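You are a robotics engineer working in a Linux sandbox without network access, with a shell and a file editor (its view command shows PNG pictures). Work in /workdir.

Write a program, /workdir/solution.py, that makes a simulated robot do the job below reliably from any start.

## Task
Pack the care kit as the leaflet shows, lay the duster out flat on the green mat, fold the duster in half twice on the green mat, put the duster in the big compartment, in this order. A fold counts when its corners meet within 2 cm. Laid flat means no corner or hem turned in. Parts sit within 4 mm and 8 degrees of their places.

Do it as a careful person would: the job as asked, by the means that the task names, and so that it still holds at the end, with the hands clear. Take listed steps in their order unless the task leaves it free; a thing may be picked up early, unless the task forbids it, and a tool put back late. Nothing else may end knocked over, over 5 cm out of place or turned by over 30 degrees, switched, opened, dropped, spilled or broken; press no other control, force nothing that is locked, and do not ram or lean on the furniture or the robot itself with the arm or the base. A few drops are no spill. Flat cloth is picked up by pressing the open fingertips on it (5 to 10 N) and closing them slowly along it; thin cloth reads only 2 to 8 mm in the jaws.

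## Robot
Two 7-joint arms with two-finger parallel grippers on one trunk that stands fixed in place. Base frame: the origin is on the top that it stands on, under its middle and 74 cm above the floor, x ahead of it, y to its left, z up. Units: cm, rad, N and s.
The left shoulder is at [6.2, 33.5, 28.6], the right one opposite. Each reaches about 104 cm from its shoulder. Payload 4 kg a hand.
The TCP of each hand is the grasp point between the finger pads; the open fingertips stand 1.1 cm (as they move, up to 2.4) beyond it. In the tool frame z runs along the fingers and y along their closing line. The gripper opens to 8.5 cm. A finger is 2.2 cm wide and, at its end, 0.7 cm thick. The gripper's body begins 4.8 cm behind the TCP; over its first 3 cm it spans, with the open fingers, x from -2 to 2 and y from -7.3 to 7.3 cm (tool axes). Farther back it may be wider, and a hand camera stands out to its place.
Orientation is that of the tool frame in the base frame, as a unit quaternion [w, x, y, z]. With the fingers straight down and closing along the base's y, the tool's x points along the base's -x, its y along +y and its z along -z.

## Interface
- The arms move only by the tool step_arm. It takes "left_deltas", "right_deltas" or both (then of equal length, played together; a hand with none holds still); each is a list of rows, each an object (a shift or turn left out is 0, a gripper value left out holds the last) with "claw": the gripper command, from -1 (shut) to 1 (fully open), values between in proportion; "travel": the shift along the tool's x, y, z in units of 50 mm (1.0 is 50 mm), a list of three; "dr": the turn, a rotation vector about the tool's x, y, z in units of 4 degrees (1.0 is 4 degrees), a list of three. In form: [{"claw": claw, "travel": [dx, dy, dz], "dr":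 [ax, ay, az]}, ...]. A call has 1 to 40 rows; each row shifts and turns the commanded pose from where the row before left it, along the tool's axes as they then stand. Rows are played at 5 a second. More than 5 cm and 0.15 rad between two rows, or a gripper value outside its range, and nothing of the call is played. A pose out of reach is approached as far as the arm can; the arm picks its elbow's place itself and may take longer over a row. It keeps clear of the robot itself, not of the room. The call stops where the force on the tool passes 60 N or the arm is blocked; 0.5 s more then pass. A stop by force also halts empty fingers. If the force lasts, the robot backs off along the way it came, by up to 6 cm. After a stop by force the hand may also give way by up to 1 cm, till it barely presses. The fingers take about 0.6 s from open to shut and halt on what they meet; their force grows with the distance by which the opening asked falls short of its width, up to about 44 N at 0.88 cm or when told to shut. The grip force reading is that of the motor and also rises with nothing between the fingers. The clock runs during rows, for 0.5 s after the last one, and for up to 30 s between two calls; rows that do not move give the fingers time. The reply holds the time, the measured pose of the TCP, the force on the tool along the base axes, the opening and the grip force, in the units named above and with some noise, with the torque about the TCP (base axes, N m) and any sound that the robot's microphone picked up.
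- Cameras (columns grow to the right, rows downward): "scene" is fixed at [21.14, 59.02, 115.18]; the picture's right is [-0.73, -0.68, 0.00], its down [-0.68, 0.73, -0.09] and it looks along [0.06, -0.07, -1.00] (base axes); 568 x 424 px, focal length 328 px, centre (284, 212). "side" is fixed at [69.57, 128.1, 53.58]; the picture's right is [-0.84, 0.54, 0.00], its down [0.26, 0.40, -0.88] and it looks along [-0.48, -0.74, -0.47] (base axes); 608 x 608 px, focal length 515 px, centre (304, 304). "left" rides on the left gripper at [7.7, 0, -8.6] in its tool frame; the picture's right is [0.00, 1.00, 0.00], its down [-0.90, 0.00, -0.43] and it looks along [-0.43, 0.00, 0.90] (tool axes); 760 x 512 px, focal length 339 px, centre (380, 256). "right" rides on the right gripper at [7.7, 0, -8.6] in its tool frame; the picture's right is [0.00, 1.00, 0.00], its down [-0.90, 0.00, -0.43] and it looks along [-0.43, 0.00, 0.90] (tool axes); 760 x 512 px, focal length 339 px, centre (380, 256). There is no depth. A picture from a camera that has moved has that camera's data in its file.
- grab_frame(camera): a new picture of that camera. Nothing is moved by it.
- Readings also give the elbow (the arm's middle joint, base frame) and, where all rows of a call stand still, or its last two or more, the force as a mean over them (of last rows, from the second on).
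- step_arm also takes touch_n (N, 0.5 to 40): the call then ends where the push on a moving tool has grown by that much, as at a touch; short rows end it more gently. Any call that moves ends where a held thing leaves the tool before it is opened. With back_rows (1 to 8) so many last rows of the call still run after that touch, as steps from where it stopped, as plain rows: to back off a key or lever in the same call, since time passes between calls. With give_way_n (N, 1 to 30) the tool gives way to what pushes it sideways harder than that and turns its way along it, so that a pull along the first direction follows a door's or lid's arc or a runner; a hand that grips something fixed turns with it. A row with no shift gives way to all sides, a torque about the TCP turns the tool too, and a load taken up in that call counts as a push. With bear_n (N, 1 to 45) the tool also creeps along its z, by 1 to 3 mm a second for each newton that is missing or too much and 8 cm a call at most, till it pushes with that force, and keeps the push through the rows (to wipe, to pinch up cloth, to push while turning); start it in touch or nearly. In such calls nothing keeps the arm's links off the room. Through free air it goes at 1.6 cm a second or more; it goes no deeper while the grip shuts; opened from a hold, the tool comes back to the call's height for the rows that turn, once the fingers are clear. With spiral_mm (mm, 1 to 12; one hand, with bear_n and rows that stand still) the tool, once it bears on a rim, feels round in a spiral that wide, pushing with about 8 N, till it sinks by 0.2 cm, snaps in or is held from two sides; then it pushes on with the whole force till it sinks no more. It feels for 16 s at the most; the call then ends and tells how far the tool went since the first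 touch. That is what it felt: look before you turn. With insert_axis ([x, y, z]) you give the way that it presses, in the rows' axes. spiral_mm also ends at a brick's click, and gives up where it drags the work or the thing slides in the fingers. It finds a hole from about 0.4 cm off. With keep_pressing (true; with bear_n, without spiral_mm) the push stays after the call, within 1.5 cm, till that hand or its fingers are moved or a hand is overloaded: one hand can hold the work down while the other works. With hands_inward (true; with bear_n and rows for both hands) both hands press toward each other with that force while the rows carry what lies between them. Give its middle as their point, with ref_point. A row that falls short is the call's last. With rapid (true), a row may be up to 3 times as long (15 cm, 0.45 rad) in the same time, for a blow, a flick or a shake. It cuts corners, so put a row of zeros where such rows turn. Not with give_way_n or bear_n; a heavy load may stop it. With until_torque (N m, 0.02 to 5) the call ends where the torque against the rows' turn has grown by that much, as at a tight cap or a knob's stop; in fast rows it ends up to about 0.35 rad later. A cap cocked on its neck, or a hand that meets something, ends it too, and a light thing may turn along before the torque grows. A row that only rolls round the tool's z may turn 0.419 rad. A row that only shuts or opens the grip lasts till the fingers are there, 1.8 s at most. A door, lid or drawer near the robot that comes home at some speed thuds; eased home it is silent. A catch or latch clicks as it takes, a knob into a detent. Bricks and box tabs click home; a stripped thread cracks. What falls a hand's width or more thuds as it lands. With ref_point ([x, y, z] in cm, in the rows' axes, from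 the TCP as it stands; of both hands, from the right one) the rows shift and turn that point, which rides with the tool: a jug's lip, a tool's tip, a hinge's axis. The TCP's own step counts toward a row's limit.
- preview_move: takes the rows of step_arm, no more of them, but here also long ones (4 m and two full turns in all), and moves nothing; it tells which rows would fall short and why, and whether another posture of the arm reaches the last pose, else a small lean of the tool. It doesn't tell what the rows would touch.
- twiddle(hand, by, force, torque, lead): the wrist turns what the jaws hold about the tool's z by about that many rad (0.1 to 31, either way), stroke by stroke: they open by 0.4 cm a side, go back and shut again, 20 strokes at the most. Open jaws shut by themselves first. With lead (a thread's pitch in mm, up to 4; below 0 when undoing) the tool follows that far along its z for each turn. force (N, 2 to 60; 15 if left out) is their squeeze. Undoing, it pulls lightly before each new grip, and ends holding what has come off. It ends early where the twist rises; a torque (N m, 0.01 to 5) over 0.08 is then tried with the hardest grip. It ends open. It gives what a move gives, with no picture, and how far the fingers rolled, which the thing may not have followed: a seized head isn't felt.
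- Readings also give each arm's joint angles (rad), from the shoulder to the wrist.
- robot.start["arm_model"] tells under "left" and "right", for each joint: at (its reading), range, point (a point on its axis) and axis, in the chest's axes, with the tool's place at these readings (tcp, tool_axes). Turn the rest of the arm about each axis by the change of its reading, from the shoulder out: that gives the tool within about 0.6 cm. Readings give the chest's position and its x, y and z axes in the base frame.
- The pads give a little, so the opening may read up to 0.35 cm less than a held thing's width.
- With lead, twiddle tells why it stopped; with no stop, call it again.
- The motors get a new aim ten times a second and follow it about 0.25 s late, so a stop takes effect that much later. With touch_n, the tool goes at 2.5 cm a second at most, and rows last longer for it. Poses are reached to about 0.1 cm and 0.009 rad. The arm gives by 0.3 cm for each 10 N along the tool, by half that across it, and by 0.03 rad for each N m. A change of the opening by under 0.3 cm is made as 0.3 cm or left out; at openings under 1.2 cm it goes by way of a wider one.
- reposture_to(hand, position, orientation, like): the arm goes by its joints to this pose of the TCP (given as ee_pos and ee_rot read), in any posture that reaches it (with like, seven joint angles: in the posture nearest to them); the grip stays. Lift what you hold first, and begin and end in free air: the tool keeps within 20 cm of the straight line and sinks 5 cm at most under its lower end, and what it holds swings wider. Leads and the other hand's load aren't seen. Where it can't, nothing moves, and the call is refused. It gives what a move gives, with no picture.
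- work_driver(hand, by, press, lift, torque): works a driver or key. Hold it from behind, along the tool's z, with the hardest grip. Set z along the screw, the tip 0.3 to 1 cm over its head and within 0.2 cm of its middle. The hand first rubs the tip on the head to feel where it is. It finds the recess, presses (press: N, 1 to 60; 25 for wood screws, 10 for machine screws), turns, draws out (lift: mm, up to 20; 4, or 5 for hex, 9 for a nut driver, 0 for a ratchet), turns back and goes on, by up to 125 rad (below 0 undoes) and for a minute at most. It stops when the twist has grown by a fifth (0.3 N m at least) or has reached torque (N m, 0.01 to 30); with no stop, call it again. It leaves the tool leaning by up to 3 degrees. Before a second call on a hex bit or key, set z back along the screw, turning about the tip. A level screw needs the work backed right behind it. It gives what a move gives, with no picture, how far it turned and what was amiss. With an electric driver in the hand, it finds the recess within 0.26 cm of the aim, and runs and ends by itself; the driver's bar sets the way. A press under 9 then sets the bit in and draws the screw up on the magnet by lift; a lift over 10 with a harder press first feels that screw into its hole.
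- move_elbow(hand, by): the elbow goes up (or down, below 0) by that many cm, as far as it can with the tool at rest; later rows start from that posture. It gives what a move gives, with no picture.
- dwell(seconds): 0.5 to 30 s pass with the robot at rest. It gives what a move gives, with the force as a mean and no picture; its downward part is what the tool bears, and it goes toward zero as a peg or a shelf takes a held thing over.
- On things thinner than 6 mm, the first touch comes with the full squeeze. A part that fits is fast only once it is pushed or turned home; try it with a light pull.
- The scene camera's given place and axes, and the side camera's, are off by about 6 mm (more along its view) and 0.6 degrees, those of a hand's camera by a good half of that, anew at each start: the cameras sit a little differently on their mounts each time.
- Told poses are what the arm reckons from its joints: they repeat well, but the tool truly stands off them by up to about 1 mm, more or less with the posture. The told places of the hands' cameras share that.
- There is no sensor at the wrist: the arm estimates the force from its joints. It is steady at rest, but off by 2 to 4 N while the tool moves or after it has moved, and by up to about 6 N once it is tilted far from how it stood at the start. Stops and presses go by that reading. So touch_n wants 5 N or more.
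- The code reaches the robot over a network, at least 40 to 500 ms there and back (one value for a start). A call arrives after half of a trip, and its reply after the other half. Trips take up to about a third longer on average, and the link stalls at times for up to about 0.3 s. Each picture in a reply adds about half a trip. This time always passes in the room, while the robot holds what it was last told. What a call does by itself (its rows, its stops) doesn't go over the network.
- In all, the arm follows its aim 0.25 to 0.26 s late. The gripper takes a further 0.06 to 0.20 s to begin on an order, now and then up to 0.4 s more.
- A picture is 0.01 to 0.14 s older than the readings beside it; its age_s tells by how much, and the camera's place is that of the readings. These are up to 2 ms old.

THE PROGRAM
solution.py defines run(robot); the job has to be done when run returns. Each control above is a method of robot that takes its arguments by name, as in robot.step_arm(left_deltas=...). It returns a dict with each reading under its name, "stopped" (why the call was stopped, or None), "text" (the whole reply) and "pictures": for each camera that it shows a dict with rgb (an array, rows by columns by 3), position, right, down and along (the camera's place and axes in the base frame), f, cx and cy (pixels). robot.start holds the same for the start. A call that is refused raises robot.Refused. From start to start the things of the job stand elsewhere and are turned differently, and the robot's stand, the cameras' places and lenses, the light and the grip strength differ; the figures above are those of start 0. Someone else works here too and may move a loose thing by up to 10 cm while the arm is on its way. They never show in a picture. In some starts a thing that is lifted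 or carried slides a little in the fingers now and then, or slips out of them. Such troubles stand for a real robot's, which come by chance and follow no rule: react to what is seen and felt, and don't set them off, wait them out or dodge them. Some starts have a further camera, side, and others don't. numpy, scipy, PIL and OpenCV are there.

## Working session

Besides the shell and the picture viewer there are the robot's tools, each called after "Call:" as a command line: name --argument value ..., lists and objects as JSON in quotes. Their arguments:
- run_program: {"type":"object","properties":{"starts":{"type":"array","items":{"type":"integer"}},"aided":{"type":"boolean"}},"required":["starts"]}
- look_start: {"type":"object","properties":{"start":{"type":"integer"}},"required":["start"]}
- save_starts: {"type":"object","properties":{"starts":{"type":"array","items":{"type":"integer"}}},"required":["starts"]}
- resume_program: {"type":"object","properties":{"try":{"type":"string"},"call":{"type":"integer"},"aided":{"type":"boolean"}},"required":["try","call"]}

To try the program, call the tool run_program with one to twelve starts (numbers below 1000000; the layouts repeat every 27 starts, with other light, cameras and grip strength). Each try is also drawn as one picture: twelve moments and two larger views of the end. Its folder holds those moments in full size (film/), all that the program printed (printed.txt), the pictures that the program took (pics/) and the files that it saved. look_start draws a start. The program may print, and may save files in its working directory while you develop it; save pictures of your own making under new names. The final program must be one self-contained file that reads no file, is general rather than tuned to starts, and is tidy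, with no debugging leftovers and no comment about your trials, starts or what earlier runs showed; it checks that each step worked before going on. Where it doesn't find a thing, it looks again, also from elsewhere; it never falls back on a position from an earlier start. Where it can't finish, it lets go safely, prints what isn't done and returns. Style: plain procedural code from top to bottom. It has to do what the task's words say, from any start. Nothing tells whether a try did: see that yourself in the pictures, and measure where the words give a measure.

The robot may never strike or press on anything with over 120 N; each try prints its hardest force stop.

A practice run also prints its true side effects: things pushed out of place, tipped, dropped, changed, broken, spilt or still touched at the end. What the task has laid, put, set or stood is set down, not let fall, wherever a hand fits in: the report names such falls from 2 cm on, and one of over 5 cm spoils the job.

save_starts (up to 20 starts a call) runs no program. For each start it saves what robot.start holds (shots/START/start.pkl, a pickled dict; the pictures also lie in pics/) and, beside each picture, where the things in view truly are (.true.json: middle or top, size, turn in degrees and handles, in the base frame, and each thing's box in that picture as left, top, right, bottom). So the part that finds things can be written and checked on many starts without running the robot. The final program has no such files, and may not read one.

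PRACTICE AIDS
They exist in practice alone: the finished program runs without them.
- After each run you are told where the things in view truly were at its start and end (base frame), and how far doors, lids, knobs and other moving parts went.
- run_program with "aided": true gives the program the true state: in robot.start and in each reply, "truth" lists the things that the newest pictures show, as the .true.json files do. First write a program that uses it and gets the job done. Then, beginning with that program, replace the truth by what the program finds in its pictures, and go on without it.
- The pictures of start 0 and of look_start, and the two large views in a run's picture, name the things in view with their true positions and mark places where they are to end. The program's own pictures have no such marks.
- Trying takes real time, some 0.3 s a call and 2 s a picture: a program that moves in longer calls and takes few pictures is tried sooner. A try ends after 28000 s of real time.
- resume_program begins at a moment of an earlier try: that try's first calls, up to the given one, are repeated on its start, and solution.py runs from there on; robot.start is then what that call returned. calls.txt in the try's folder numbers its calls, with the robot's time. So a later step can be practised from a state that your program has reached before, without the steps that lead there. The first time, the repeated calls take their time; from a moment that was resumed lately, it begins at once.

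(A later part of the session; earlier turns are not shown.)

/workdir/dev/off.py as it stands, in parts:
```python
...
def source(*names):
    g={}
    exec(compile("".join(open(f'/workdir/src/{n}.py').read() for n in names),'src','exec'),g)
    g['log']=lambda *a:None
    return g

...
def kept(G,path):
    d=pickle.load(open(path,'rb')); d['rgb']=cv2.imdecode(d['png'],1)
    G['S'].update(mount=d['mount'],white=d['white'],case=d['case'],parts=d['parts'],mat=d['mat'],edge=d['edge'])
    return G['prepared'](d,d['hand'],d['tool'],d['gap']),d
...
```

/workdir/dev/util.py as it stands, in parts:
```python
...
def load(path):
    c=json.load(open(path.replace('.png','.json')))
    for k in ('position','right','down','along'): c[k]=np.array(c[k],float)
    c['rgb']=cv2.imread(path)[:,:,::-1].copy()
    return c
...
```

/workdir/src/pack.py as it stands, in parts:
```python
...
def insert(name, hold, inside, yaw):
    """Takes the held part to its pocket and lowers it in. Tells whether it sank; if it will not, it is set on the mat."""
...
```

View /workdir/pics/a.png

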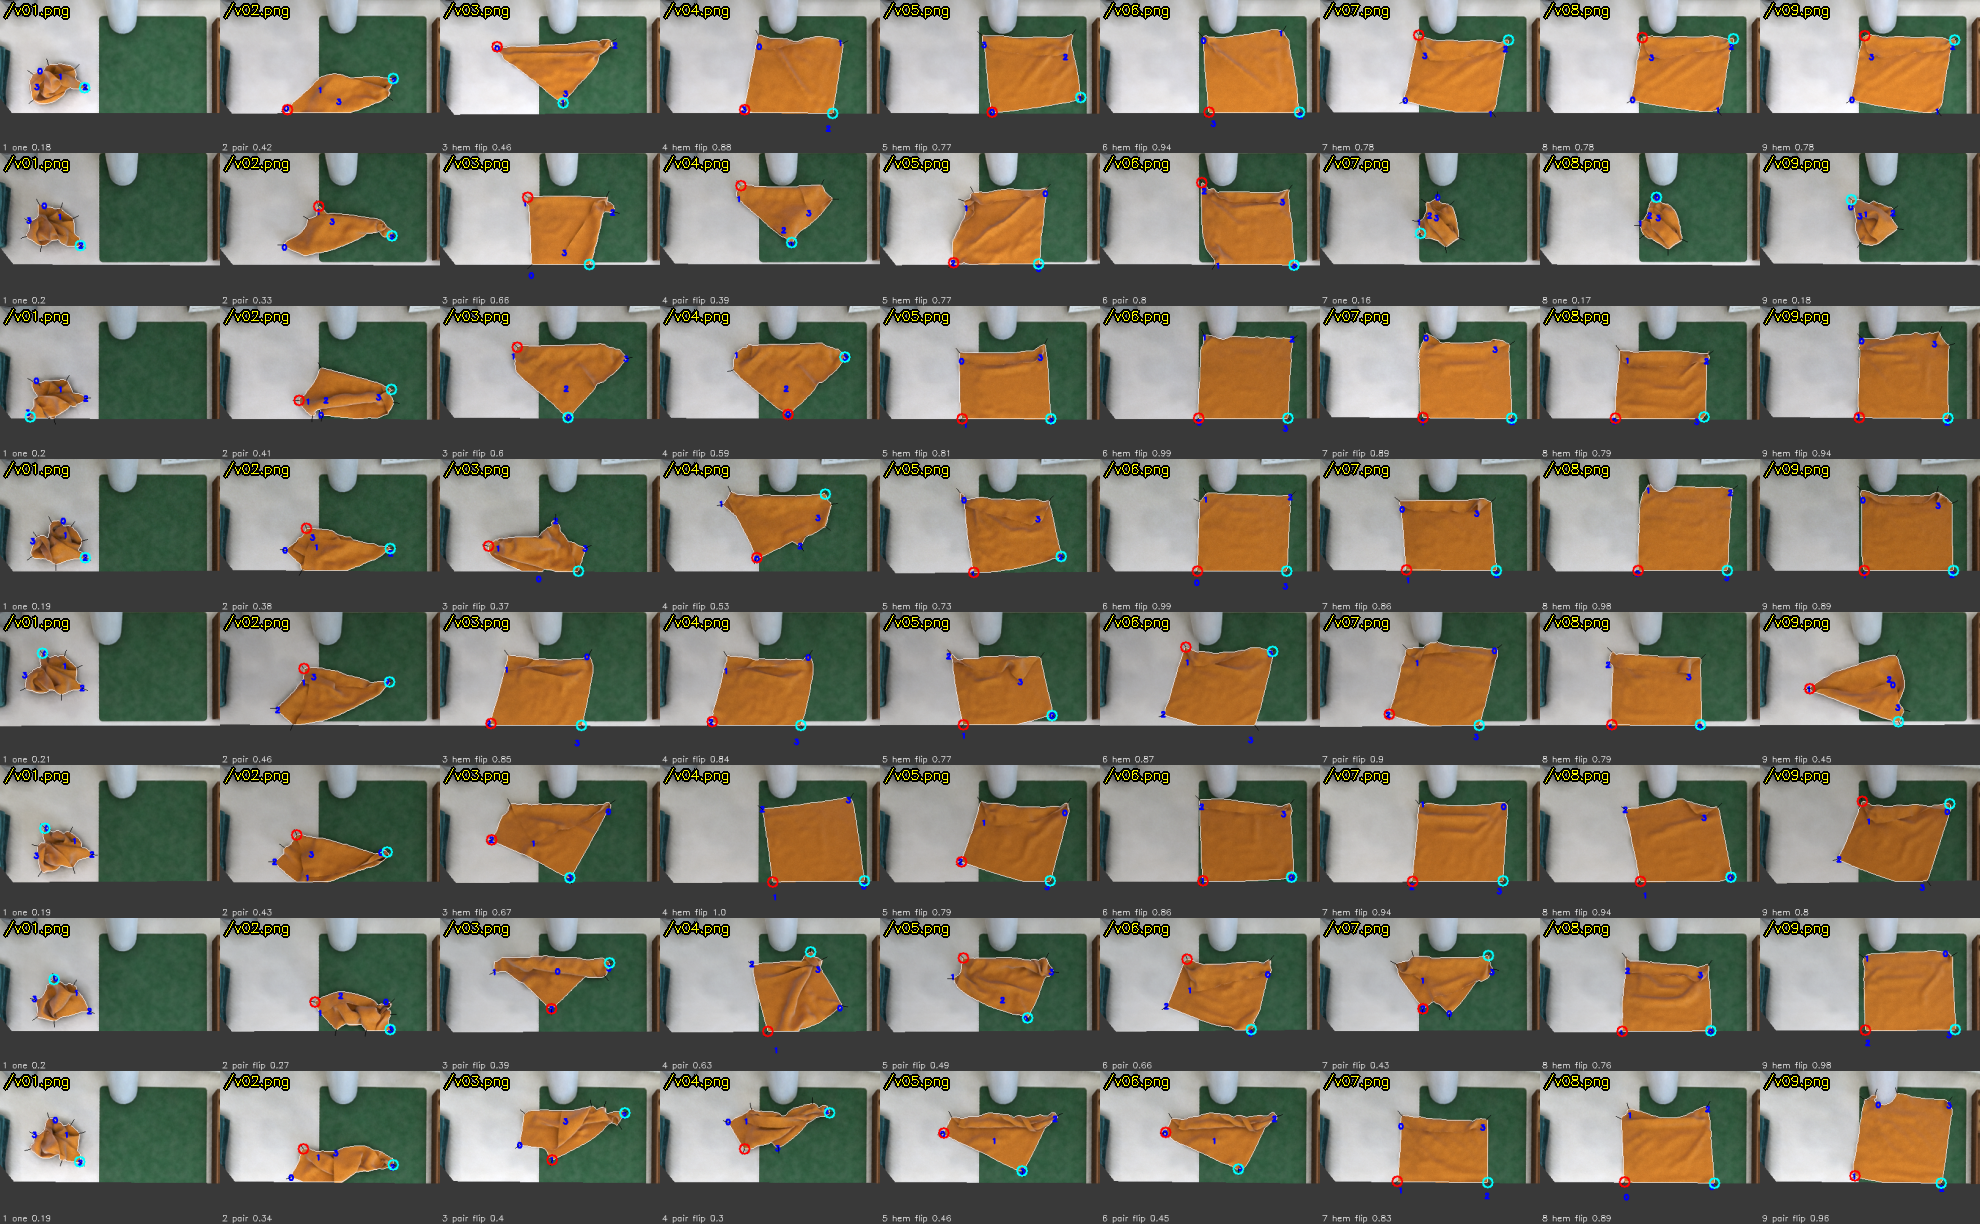

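```bash
cd /workdir; python3 - <<'EOF'
import cv2,numpy as np,pickle,glob
import sys; sys.path.insert(0,'dev'); import off
G=off.source('head','motion','see')
def states(d):
    out=[]; f=open(d+'/states.pkl','rb')
    while True:
        try: out.append(pickle.load(f))
        except EOFError: return out
ims=[]
for s,n in ((10,6),(10,9),(11,6),(11,9),(13,6),(13,7),(14,9),(8,6)):
    st=states(f'runs/015_start{s}')[n-1]; v,d=off.kept(G,f'runs/015_start{s}/k{st["k"]:03d}.pkl')
    im=G['from_above'](v,v['img'],(6,19),(17,42),0.4,0.06); im=np.clip(np.nan_to_num(im)*200,0,255).astype(np.uint8)[:,:,::-1].copy()
    for c in st['truth']['own_corners']:
        p=(int((c[1]-19)/.06),int((c[0]-6)/.06)); cv2.circle(im,p,3,(255,0,0),-1); cv2.putText(im,str(c[2]),(p[0]+5,p[1]+12),0,.5,(255,255,255),1)
    cv2.putText(im,f"{s}/{n} {st['truth']['lies_open']}",(5,20),0,.6,(0,0,0),2); ims.append(im)
cv2.imwrite('pics/a.png',np.vstack([np.hstack(ims[i:i+2]) for i in range(0,8,2)]))
EOF
grep -hE "HOLD|laid|seen" runs/015_start11/log.txt | tail -15 | cut -c1-170
```

```text
[78 t186 r504] DUSTER seen [[13.40 20.50 4.10] [37.60 23.40 0.10] [32.20 52.00 1.00] [19.60 44.60 0.40]] 0.73 top 4.10
[83 t202 r526] HOLD two {left: [0.16 [0.34 12.02]], right: [0.24 [0.79 21.56]]}
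[86 t215 r590] DUSTER laid [[40.40 24.70 0.20] [13.40 28.00 1.70] [13.80 55.40 1.20] [41.70 53.70 0.10]] 0.97 top 3.20
[92 t226 r607] DUSTER seen [[40.40 24.70 0.20] [13.10 27.70 1.80] [12.30 55.30 0.90] [41.70 53.70 0.10]] 0.99 top 1.80
[97 t242 r636] HOLD two {left: [0.20 [5.09 21.87]], right: [0.16 [3.84 21.02]]}
[100 t254 r680] DUSTER laid [[16.00 20.70 3.90] [39.60 21.80 0.10] [37.80 50.80 0.30] [18.00 44.10 1.10]] 0.84 top 3.90
[106 t265 r697] DUSTER seen [[16.30 19.80 2.80] [39.70 21.80 0.10] [37.80 50.80 0.30] [17.90 44.30 0.90]] 0.86 top 3.50
[111 t281 r719] HOLD two {left: [0.20 [0.78 16.22]], right: [0.20 [2.80 17.58]]}
[114 t293 r762] DUSTER laid [[37.40 24.90 0.30] [13.00 29.70 2.50] [13.10 53.80 1.20] [38.90 54.00 0.30]] 0.92 top 4.50
[120 t304 r781] DUSTER seen [[37.40 24.90 0.30] [10.20 28.50 2.00] [11.00 55.30 1.80] [38.90 54.00 0.30]] 0.98 top 2.00
[125 t320 r809] HOLD two {left: [0.29 [2.16 22.90]], right: [0.20 [0.98 23.84]]}
[128 t332 r851] DUSTER laid [[13.50 27.60 2.40] [38.00 27.20 0.30] [37.90 55.90 0.30] [14.20 51.00 0.70]] 0.87 top 3.70
[135 t348 r873] DUSTER seen [[13.40 26.60 3.30] [38.00 27.20 0.30] [37.90 55.90 0.30] [15.10 51.30 0.70]] 0.89 top 3.30
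[140 t362 r898] HOLD two {left: [0.20 [1.23 18.86]], right: [0.29 [1.87 20.08]]}
[143 t375 r956] DUSTER laid [[38.00 24.10 0.60] [12.50 28.60 2.30] [13.30 52.80 2.00] [38.50 53.50 0.30]] 0.90 top 4.30
```

View /workdir/pics/a.png

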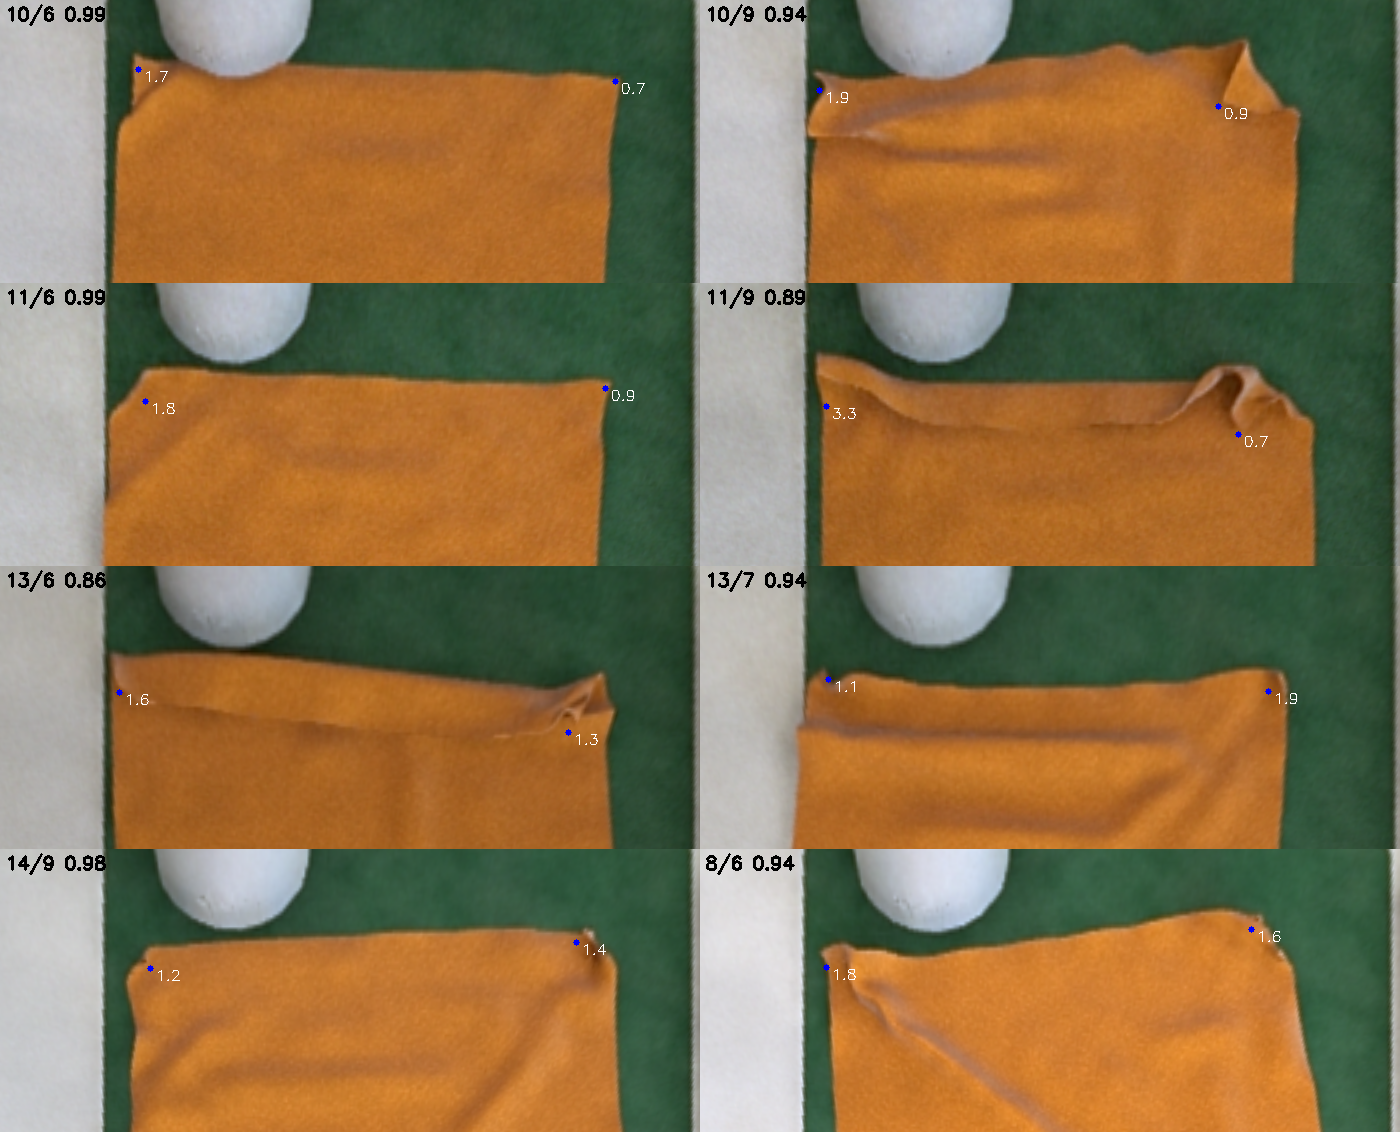

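```bash
cd /workdir; grep -h "SHORT" runs/015_start*/log.txt | grep -v "changed by as much" | cut -c1-620 | head -12; grep -c elbow runs/015_start*/log.txt; grep -h "pinched" runs/015_start*/log.txt | grep -E "\[0\.0" | cut -c1-120; grep -h MAT runs/015*/log.txt
```

```text
[50 t106 r288] SHORT {left: [[32.63 34.67 5.05 -4.67 0.00 0.00] [32.47 35.16 4.84 -4.67 -0.00 0.01] [-0.16 0.47 -0.11 2.42 0.23 0.26 1.38]], right: [[16.09 20.83 4.93 -3.95 -0.05 0.05] [16.19 20.59 4.58 -3.95 -0.05 0.05] [1.36 0.82 0.02 1.52 -0.11 0.77 -2.07]]} stopped in row 3 (left hand): the held thing left the tool; the commanded pose is now the measured one stopped in row 3 (left hand): the held thing left the tool; the commanded pose is now the measured one
[57 t116 r366] SHORT {left: [[11.97 57.13 12.29 -4.12 0.08 -0.12] [11.80 57.18 12.38 -4.12 0.08 -0.11] [-1.49 0.26 -0.04 2.30 -0.14 0.69 2.54]], right: [[12.45 25.33 12.29 -2.79 -0.40 -0.00] [13.51 26.02 12.28 -2.80 -0.40 -0.00] [1.19 0.93 -0.15 1.07 -0.27 1.27 -0.84]]} None 
[84 t181 r493] SHORT {left: [[11.96 55.40 3.34 -4.14 0.12 -0.19] [11.95 55.79 3.49 -4.14 0.13 -0.18] [-1.58 0.56 -0.10 2.38 -0.22 0.39 2.70]], right: [[12.18 25.57 3.37 -2.79 -0.28 -0.10] [13.27 26.30 3.32 -2.79 -0.28 -0.11] [1.28 1.09 -0.11 0.99 -0.15 1.25 -0.92]]} None right hand out of reach, approached as far as the arm can: row 2 (row 2: the arm would meet the robot's body; short by 1.4 cm and 0.0 rad)
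[98 t215 r566] SHORT {left: [[11.97 54.97 3.34 -4.25 0.10 -0.20] [11.88 55.12 3.44 -4.25 0.10 -0.20] [-1.71 0.58 -0.30 2.38 0.10 0.38 2.45]], right: [[12.18 25.56 3.37 -2.82 -0.28 -0.09] [13.14 26.58 3.46 -2.82 -0.29 -0.09] [1.23 1.09 -0.21 1.00 -0.07 1.21 -0.99]]} None right hand out of reach, approached as far as the arm can: row 2 (row 2: the arm would meet the robot's body; short by 1.4 cm and 0.0 rad)
[88 t186 r535] SHORT {left: [[11.97 54.77 3.34 -4.24 0.10 -0.20] [13.01 53.93 3.47 -4.24 0.11 -0.20] [-1.52 0.55 -0.11 2.42 -0.22 0.36 2.73]], right: [[12.18 25.57 3.37 -2.79 -0.28 -0.10] [13.34 26.68 3.40 -2.79 -0.28 -0.11] [1.31 1.10 -0.03 0.97 -0.23 1.26 -0.88]]} None right hand out of reach, approached as far as the arm can: row 1 (row 1: the arm would meet the robot's body; short by 0.4 cm and 0.0 rad)
[99 t215 r599] SHORT {left: [[32.09 51.11 36.27 -3.05 -0.25 -0.08] [32.19 51.10 36.31 -3.04 -0.25 -0.08] [0.18 0.26 0.95 1.51 -0.09 1.71 0.69]], right: [[31.52 8.92 36.35 -3.46 0.00 0.00] [31.59 8.89 36.26 -3.45 -0.00 0.00] [1.03 0.43 0.03 1.13 -0.02 1.58 -1.32]]} stopped in row 10 (left hand): the held thing left the tool; the commanded pose is now the measured one stopped in row 10 (left hand): the held thing left the tool; the commanded pose is now the measured one
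[103 t222 r624] SHORT {right: [[24.36 45.38 43.76 -3.45 0.07 0.72] [24.31 33.16 44.27 -3.45 0.07 0.40] [1.28 0.71 -0.01 0.47 -0.04 1.55 -1.60]]} None right hand out of reach, approached as far as the arm can: row 11 (row 11: the arm would meet the other arm; short by 1.2 cm and 0.035 rad)
[105 t225 r631] SHORT {right: [[24.23 32.79 53.06 -3.45 0.11 0.59] [24.23 32.91 51.11 -3.46 0.11 0.55] [1.27 0.61 -0.01 0.50 -0.04 1.48 -1.60]]} None right hand out of reach, approached as far as the arm can: row 3 (row 3: the arm would meet the other arm; short by 1.8 cm and 0.035 rad)
[113 t243 r668] SHORT {left: [[23.92 29.48 5.27 -2.70 -0.27 -0.13] [24.08 29.56 5.92 -2.70 -0.27 -0.13] [-0.04 0.47 -0.02 2.44 -0.24 0.51 -0.20]]} stopped in row 3 (left hand): the held thing left the tool; the commanded pose is now the measured one stopped in row 3 (left hand): the held thing left the tool; the commanded pose is now the measured one
[126 t265 r722] SHORT {left: [[24.95 10.50 44.27 -4.20 -0.18 0.18] [24.89 30.56 40.63 -4.22 -0.61 0.11] [-0.11 0.15 -0.31 1.56 0.04 2.05 0.87]]} None left hand out of reach, approached as far as the arm can: row 15 (row 15: joint 6 at its end (1 is at the shoulder); short by 3.5 cm and 0.087 rad)
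[128 t267 r727] SHORT {left: [[24.89 30.53 49.62 -4.22 -0.61 0.13] [24.93 30.66 40.60 -4.22 -0.61 0.12] [-0.11 0.15 -0.31 1.56 0.04 2.05 0.87]]} None left hand out of reach, approached as far as the arm can: row 1 (row 1: joint 6 at its end (1 is at the shoulder); short by 3.0 cm and 0.017 rad)
[139 t288 r779] SHORT {left: [[24.95 10.50 44.27 -3.90 -0.18 0.18] [24.96 25.29 41.41 -3.90 -0.52 0.22] [0.49 0.14 0.13 1.52 0.00 2.05 0.39]]} None left hand out of reach, approached as far as the arm can: row 11 (row 11: joint 6 at its end (1 is at the shoulder); short by 2.6 cm and 0.017 rad)
runs/015_start10/log.txt:3
runs/015_start11/log.txt:4
runs/015_start12/log.txt:4
runs/015_start13/log.txt:3
runs/015_start14/log.txt:5
runs/015_start15/log.txt:2
runs/015_start8/log.txt:2
runs/015_start9/log.txt:4
[49 t104 r280] pinched {left: [0.04 4.90 0.18], right: [0.24 8.40 0.12]}
[53 t106 r257] pinched {left: [0.00 7.80 0.19], right: [0.15 7.50 0.19]}
[135 t308 r752] pinched {left: [0.00 7.70 0.17], right: [0.25 6.40 0.23]}
[78 t164 r490] pinched {left: [0.00 7.60 0.19], right: [0.17 7.50 0.20]}
[112 t242 r663] pinched {left: [0.00 6.70 0.89]}
[13 t21 r26] MAT [22.83 43.08] 45.71 [22.70 43.00 0.20]
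[13 t21 r29] MAT [22.79 43.00] 45.51 [22.70 43.00 0.20]
[16 t24 r31] MAT [17.77 48.11] 40.65 [17.70 48.00 0.20]
[13 t19 r26] MAT [22.83 43.01] 45.63 [22.70 43.00 0.20]
[13 t19 r26] MAT [22.79 42.94] 45.59 [22.70 43.00 0.20]
[13 t19 r26] MAT [23.04 42.81] 45.62 [22.70 43.00 0.20]
[13 t22 r28] MAT [22.96 42.87] 45.68 [22.70 43.00 0.20]
[16 t24 r31] MAT [17.57 42.92] 40.52 [17.70 43.00 0.20]
```

```bash
cd /workdir && ls && ls src dev && wc -l src/*.py && cat src/head.py src/motion.py
```

```text
dev
layouts.txt
pics
runs
shots
solution.py
src
start0
dev:
build.sh
cloth_old.py
col.py
common.py
e1.py
e10.py
e2.py
e3.py
e4.py
e5.py
e6.py
e7.py
e8.py
e9.py
fit_parts.py
fit_tray.py
last.sh
mock.py
mont.py
motion_old.py
off.py
packsum.py
t1.py
t10.py
t11.py
t12.py
t2.py
t3.py
t4.py
t5.py
t6.py
t7.py
t8.py
t9.py
util.py

src:
cloth.py
head.py
kin.py
kit.py
motion.py
move0.py
pack.py
see.py
  333 src/cloth.py
   18 src/head.py
   48 src/kin.py
  210 src/kit.py
  264 src/motion.py
   35 src/move0.py
  299 src/pack.py
  119 src/see.py
 1326 total
import contextlib
import functools
import itertools

import cv2
import numpy as np
from scipy import ndimage, optimize
from scipy.spatial import distance
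from scipy.spatial.transform import Rotation

HANDS = ("left", "right")
S = {}


class Unfinished(Exception):
    """A step that could not be done."""



# ---------------------------------------------------------------- poses and moves
# A pose is [x, y, z, yaw, lean_x, lean_y]: the fingers point down, tipped toward the lean by its length in rad.
# At yaw 0 the hand camera looks toward +x and the fingers close along y.

UPPER_ARM, FOREARM, WRIST, TIP = 42.1, 31.4, 31.0, 2.35
HAND_SPOTS = np.array([[0, 0, -WRIST], [0, 0, -23], [0, 0, -16], [0, 0, -9], [0, 4, -6], [0, -4, -6], [7.7, 0, -8.6], [0, 0, 0]])
OFF_COLUMN = np.array([16, 14, 12.5, 9.5, 8.5, 8.5, 8.5, 7.5])
RADII = np.array([6.5, 6, 5.5, 4.8, 3, 3, 4, 2] + [6.5] * 6)


def rot(v):
    return Rotation.from_rotvec(np.asarray(v, float)).as_matrix()


def rotvec(R):
    return Rotation.from_matrix(R).as_rotvec()


def unit(v):
    v = np.asarray(v, float)
    return v / (np.linalg.norm(v) + 1e-12)


def heading(angle):
    return np.array([np.cos(angle), np.sin(angle)])


def bearing(v):
    return np.arctan2(v[1], v[0])


def wrap(angle, period=2 * np.pi):
    return (angle + period / 2) % period - period / 2


def pose(xy, z, yaw, lean=(0, 0)):
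    return np.array([xy[0], xy[1], z, yaw, lean[0], lean[1]], float)


def raised(p, dz):
    return p + [0, 0, dz, 0, 0, 0]


def axes(p):
    return rot([p[5], -p[4], 0]) @ rot([0, 0, p[3]]) @ np.diag([-1.0, 1.0, -1.0])


def place_of(numbers):
    """The place for a shift and a rotation vector, six numbers in all."""
    place = np.eye(4)
    place[:3, :3], place[:3, 3] = rot(numbers[3:]), numbers[:3]
    return place


def flat_place(xy, z, yaw):
    return place_of([xy[0], xy[1], z, 0, 0, yaw])


def carried(place, points):
    return np.asarray(points, float) @ place[:3, :3].T + place[:3, 3]


def fingertips(gap):
    """How far the fingertips stand beyond the TCP at this opening."""
    return np.sqrt(5.7 ** 2 - (gap / 2 - 0.6) ** 2) - 3.3


def tips_of(p):
    return p[:3] + TIP * axes(p)[:, 2]


def tool_place(p):
    place = np.eye(4)
    place[:3, :3], place[:3, 3] = axes(p), p[:3]
    return place


def pose_of(xyz, R, yaw_near):
    lean = unit(R[:2, 2]) * np.arctan2(np.linalg.norm(R[:2, 2]), -R[2, 2])
    yaw = bearing(-(rot([-lean[1], lean[0], 0]) @ R)[:, 0])
    return pose(xyz, xyz[2], yaw_near + wrap(yaw - yaw_near), lean)


def measured(hand):
    """The pose that the arm reports, with the yaw unwound to match its last joint."""
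    reply = S["reply"]
    xyz = np.array(reply[hand + "_ee_pos"])
    R = Rotation.from_quat(np.roll(reply[hand + "_ee_rot"], -1)).as_matrix()
    joint = reply[hand + "_joint angles"][6] * (-1 if hand == "left" else 1)
    return pose_of(xyz, R, bearing(xyz - WRIST * R[:, 2] - S["shoulder"][hand]) - np.pi + joint)


def opening(hand):
    return S["reply"][hand + "_opening"]


def force(hand):
    return np.array(S["reply"][hand + "_contact_force"])


def rows_along(poses, gaps=None):
    """step_arm rows that lead through the poses, one row for each after the first."""
    rows = []
    for i in range(1, len(poses)):
        R = axes(poses[i - 1])
        row = {"travel": (R.T @ (poses[i][:3] - poses[i - 1][:3]) / 5).tolist(),
               "dr": (rotvec(R.T @ axes(poses[i])) / np.radians(4)).tolist()}
        if gaps is not None:
            row["claw"] = float(np.clip(gaps[i - 1] / 4.25 - 1, -1, 1))
        rows.append(row)
    return rows


def move(paths, step=4.0, gap=None, **options):
    """Plays straight legs through each hand's waypoints, the hands in step. Tells whether no stop came."""
    paths = {h: np.vstack([S["aim"][h], p]) for h, p in paths.items()}
    dense = {h: [p[0]] for h, p in paths.items()}
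    for leg in range(1, len(next(iter(paths.values())))):
        count = max(1, int(np.ceil(row_count(np.array([p[leg] - p[leg - 1] for p in paths.values()]), step).max() - 1e-6)))
        while max(np.linalg.norm(rotvec(axes(a).T @ axes(b))) for p in paths.values()
                  for a, b in itertools.pairwise(np.linspace(p[leg - 1], p[leg], count + 1))) > 0.148:
            count += 1
        for h, p in paths.items():
            dense[h] += list(np.linspace(p[leg - 1], p[leg], count + 1)[1:])
    total = len(next(iter(dense.values()))) - 1
    gaps = None if gap is None else np.interp(np.linspace(0, 1, total), np.linspace(0, 1, np.size(gap)), np.ravel(gap))
    rows = {h: rows_along(d, gaps) for h, d in dense.items()}
    for first in range(0, total, 40):
        S["reply"] = S["robot"].step_arm(**{h + "_deltas": r[first:first + 40] for h, r in rows.items()}, **options)
        short = False
        for h in paths:
            S["aim"][h] = dense[h][min(first + 40, total)]
            off = measured(h) - S["aim"][h]
            short |= np.linalg.norm(off[:3]) > 1.2 or np.abs(off[3:]).max() > 0.08
        log("move", {h: (S["aim"][h], measured(h) - S["aim"][h], force(h), opening(h), S["reply"][h + "_joint angles"], S["reply"][h + "_elbow"]) for h in paths}, S["reply"]["stopped"])  # DEV
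        trace({h: (dense[h][first:first + 41], S["reply"][h + "_joint angles"]) for h in paths})  # DEV
        if S["reply"]["stopped"] or short:
            log("SHORT", {h: (S["aim"][h], measured(h), S["reply"][h + "_joint angles"]) for h in paths}, S["reply"]["stopped"], remarks())  # DEV
            for h in paths:
                S["aim"][h] = measured(h)
            return False
    return True


def grip(hands, gap):
    S["reply"] = S["robot"].step_arm(**{h + "_deltas": [{"claw": float(np.clip(gap / 4.25 - 1, -1, 1))}] for h in hands})


def other(hand):
    return HANDS[hand == "left"]


def placed(poses, spots):
    """Where the spots of the tool lie at each of the poses."""
    zero = np.zeros(len(poses))
    R = (Rotation.from_rotvec(np.c_[poses[:, 5], -poses[:, 4], zero]) * Rotation.from_rotvec(np.c_[zero, zero, poses[:, 3]])).as_matrix()
    return poses[:, None, :3] + (np.asarray(spots) * [-1, 1, -1]) @ R.transpose(0, 2, 1)


def skeleton(hand, poses):
    """Points along the arm at each pose, with the elbow up: the wrist comes first and the elbow last."""
    spots, top = placed(poses, HAND_SPOTS), S["shoulder"][hand]
    wrist = spots[:, 0]
    reach = np.linalg.norm(wrist - top, axis=1, keepdims=True)
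    out = (wrist - top) / reach
    up = ([0, 0, 1] - out * out[:, 2:]) / np.sqrt(1.0001 - out[:, 2:] ** 2)
    along = np.clip((UPPER_ARM ** 2 - FOREARM ** 2 + reach ** 2) / (2 * reach), 0, UPPER_ARM)
    elbow = top + along * out + np.sqrt(UPPER_ARM ** 2 - along ** 2) * up
    links = [end + (elbow - end) * share for end, share in ((top, 0.25), (top, 0.5), (top, 0.75), (wrist, 0.33), (wrist, 0.67), (top, 1))]
    return np.concatenate([spots, np.stack(links, 1)], 1)


def strain(hand, poses, beside):
    """For each pose, by how many cm it misses being easy: in reach, off the joints' ends, the left column and the other arm."""
    arm, top = skeleton(hand, poses), S["shoulder"][hand]
    wrist = arm[:, 0] - top
    reach = np.linalg.norm(wrist, axis=1)
    forward = np.sum((arm[:, -1] - top)[:, :2] * heading(bearing(wrist.T)).T, axis=1)
    turn = np.abs(poses[:, 3] - bearing(wrist.T) + np.pi)
    spots = arm[:, :len(HAND_SPOTS)]
    column = (OFF_COLUMN - np.linalg.norm(spots[..., :2] - S["shoulder"]["left"][:2], axis=2)) * (spots[..., 2] < 42)
    apart = distance.cdist(arm.reshape(-1, 3), skeleton(other(hand), beside[None])[0]).reshape(len(poses), len(RADII), -1)
    overlap = (RADII + RADII[:, None] - apart).max((1, 2))
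    return np.maximum(0, [26.5 - reach, reach - 71.5, 6 - forward, 30 * (turn - 2.75), column.max(1), overlap]).sum(0)


def eased(hand, p, beside):
    """The pose, leaned about the fingertips as little as is needed to make it easy."""
    if strain(hand, p[None], beside)[0] == 0:
        return p
    best = p
    for size in (1.1, 0.25, 0.06):
        poses = np.tile(best, (121, 1))
        poses[:, 4:] += np.mgrid[-1:1:11j, -1:1:11j].reshape(2, -1).T * size
        poses[:, :3] += tips_of(p) - placed(poses, [(0, 0, TIP)])[:, 0]
        best = poses[np.argmin(strain(hand, poses, beside) + 4 * np.sum((poses[:, 4:] - p[4:]) ** 2, axis=1))]
    return best


def both_eased(poses):
    """The poses of one hand or of both, eased with the other hand where it will be."""
    now = dict(S["aim"], **poses)
    for hand in sorted(poses, reverse=True) * len(poses):
        now[hand] = eased(hand, poses[hand], now[other(hand)])
    return {hand: now[hand] for hand in poses}


def glide(paths, step=4.0, **options):
    """Like move, but the hands lean on the way wherever they have to."""
    out = {h: [S["aim"][h]] for h in paths}
    full = {h: [S["aim"][h]] + list(p) for h, p in paths.items()}
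    for leg in range(1, len(next(iter(full.values())))):
        spans = np.array([p[leg] - p[leg - 1] for p in full.values()])
        shares = np.linspace(0, 1, 1 + int(np.ceil(row_count(spans, 2.5).max() / 2 + 1e-6)))[1:]
        marks = [both_eased({h: p[leg - 1] + t * (p[leg] - p[leg - 1]) for h, p in full.items()}) for t in shares]
        marks = {h: np.array([out[h][-1]] + [m[h] for m in marks]) for h in paths}
        cost = np.r_[0, np.cumsum(np.max([row_count(np.diff(m, axis=0), step) for m in marks.values()], axis=0) + 1e-9)]
        at = np.linspace(0, cost[-1], int(np.ceil(cost[-1])) + 1)[1:]
        for h, m in marks.items():
            out[h] += list(np.column_stack([np.interp(at, cost, m[:, k]) for k in range(6)]))
    return move({h: p[1:] for h, p in out.items()}, step=4.9, **options)


def row_count(spans, step):
    return np.maximum(np.linalg.norm(spans[:, :3], axis=1) / step, np.linalg.norm(spans[:, 3:], axis=1) / 0.135)


def joint_signs(hand):
    return np.array([1, 1, -1, 1, -1, 1, -1]) * np.where(np.arange(7) % 2, 1, 1 if hand == "right" else -1)


def chain(angles):
    """The turn made by joints that roll and bend in turn."""
    return functools.reduce(np.matmul, [rot((0, q, 0) if k % 2 else (0, 0, q)) for k, q in enumerate(angles)])


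def raise_elbows():
    """Brings an elbow that has swung aside back over its arm. The hand has to be in free air."""
    for hand in HANDS:
        now, joints = measured(hand), S["reply"][hand + "_joint angles"]
        wrist, elbow = skeleton(hand, now[None])[0, [0, -1]] - S["shoulder"][hand]
        if np.linalg.norm(elbow + S["shoulder"][hand] - S["reply"][hand + "_elbow"]) > 7 and now[2] > 9:
            out, signs = unit(wrist[:2]), joint_signs(hand)
            like = [bearing(out), np.arctan2(elbow[:2] @ out, elbow[2]), 0, np.arccos(unit(elbow) @ unit(wrist - elbow))]
            roll, bend, spin = Rotation.from_matrix(chain(like).T @ chain(signs * joints)).as_euler("ZYZ")
            if abs(roll) > np.pi / 2:
                roll, bend, spin = wrap(roll + np.pi), -bend, wrap(spin + np.pi)
            before = joints, S["reply"]["clock"], signs * (like + [roll, bend, spin])  # DEV
            with contextlib.suppress(S["robot"].Refused):
                S["reply"] = S["robot"].reposture_to(hand=hand, position=S["reply"][hand + "_ee_pos"], orientation=S["reply"][hand + "_ee_rot"],
                                                     like=(signs * (like + [roll, bend, spin])).tolist())
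            S["aim"][hand] = measured(hand)
            log("elbow", hand, before, S["reply"][hand + "_joint angles"], elbow + S["shoulder"][hand] - S["reply"][hand + "_elbow"], remarks())  # DEV


def begin(robot):
    S.update(robot=robot, reply=robot.start, mount={}, white={}, shoulder={})
    for hand in HANDS:
        joints = np.add(robot.start["arm_model"][hand]["point"], robot.start["chest position"])
        S["shoulder"][hand] = np.r_[joints[0, :2], joints[1, 2]]
    S["aim"] = {hand: measured(hand) for hand in HANDS}
```

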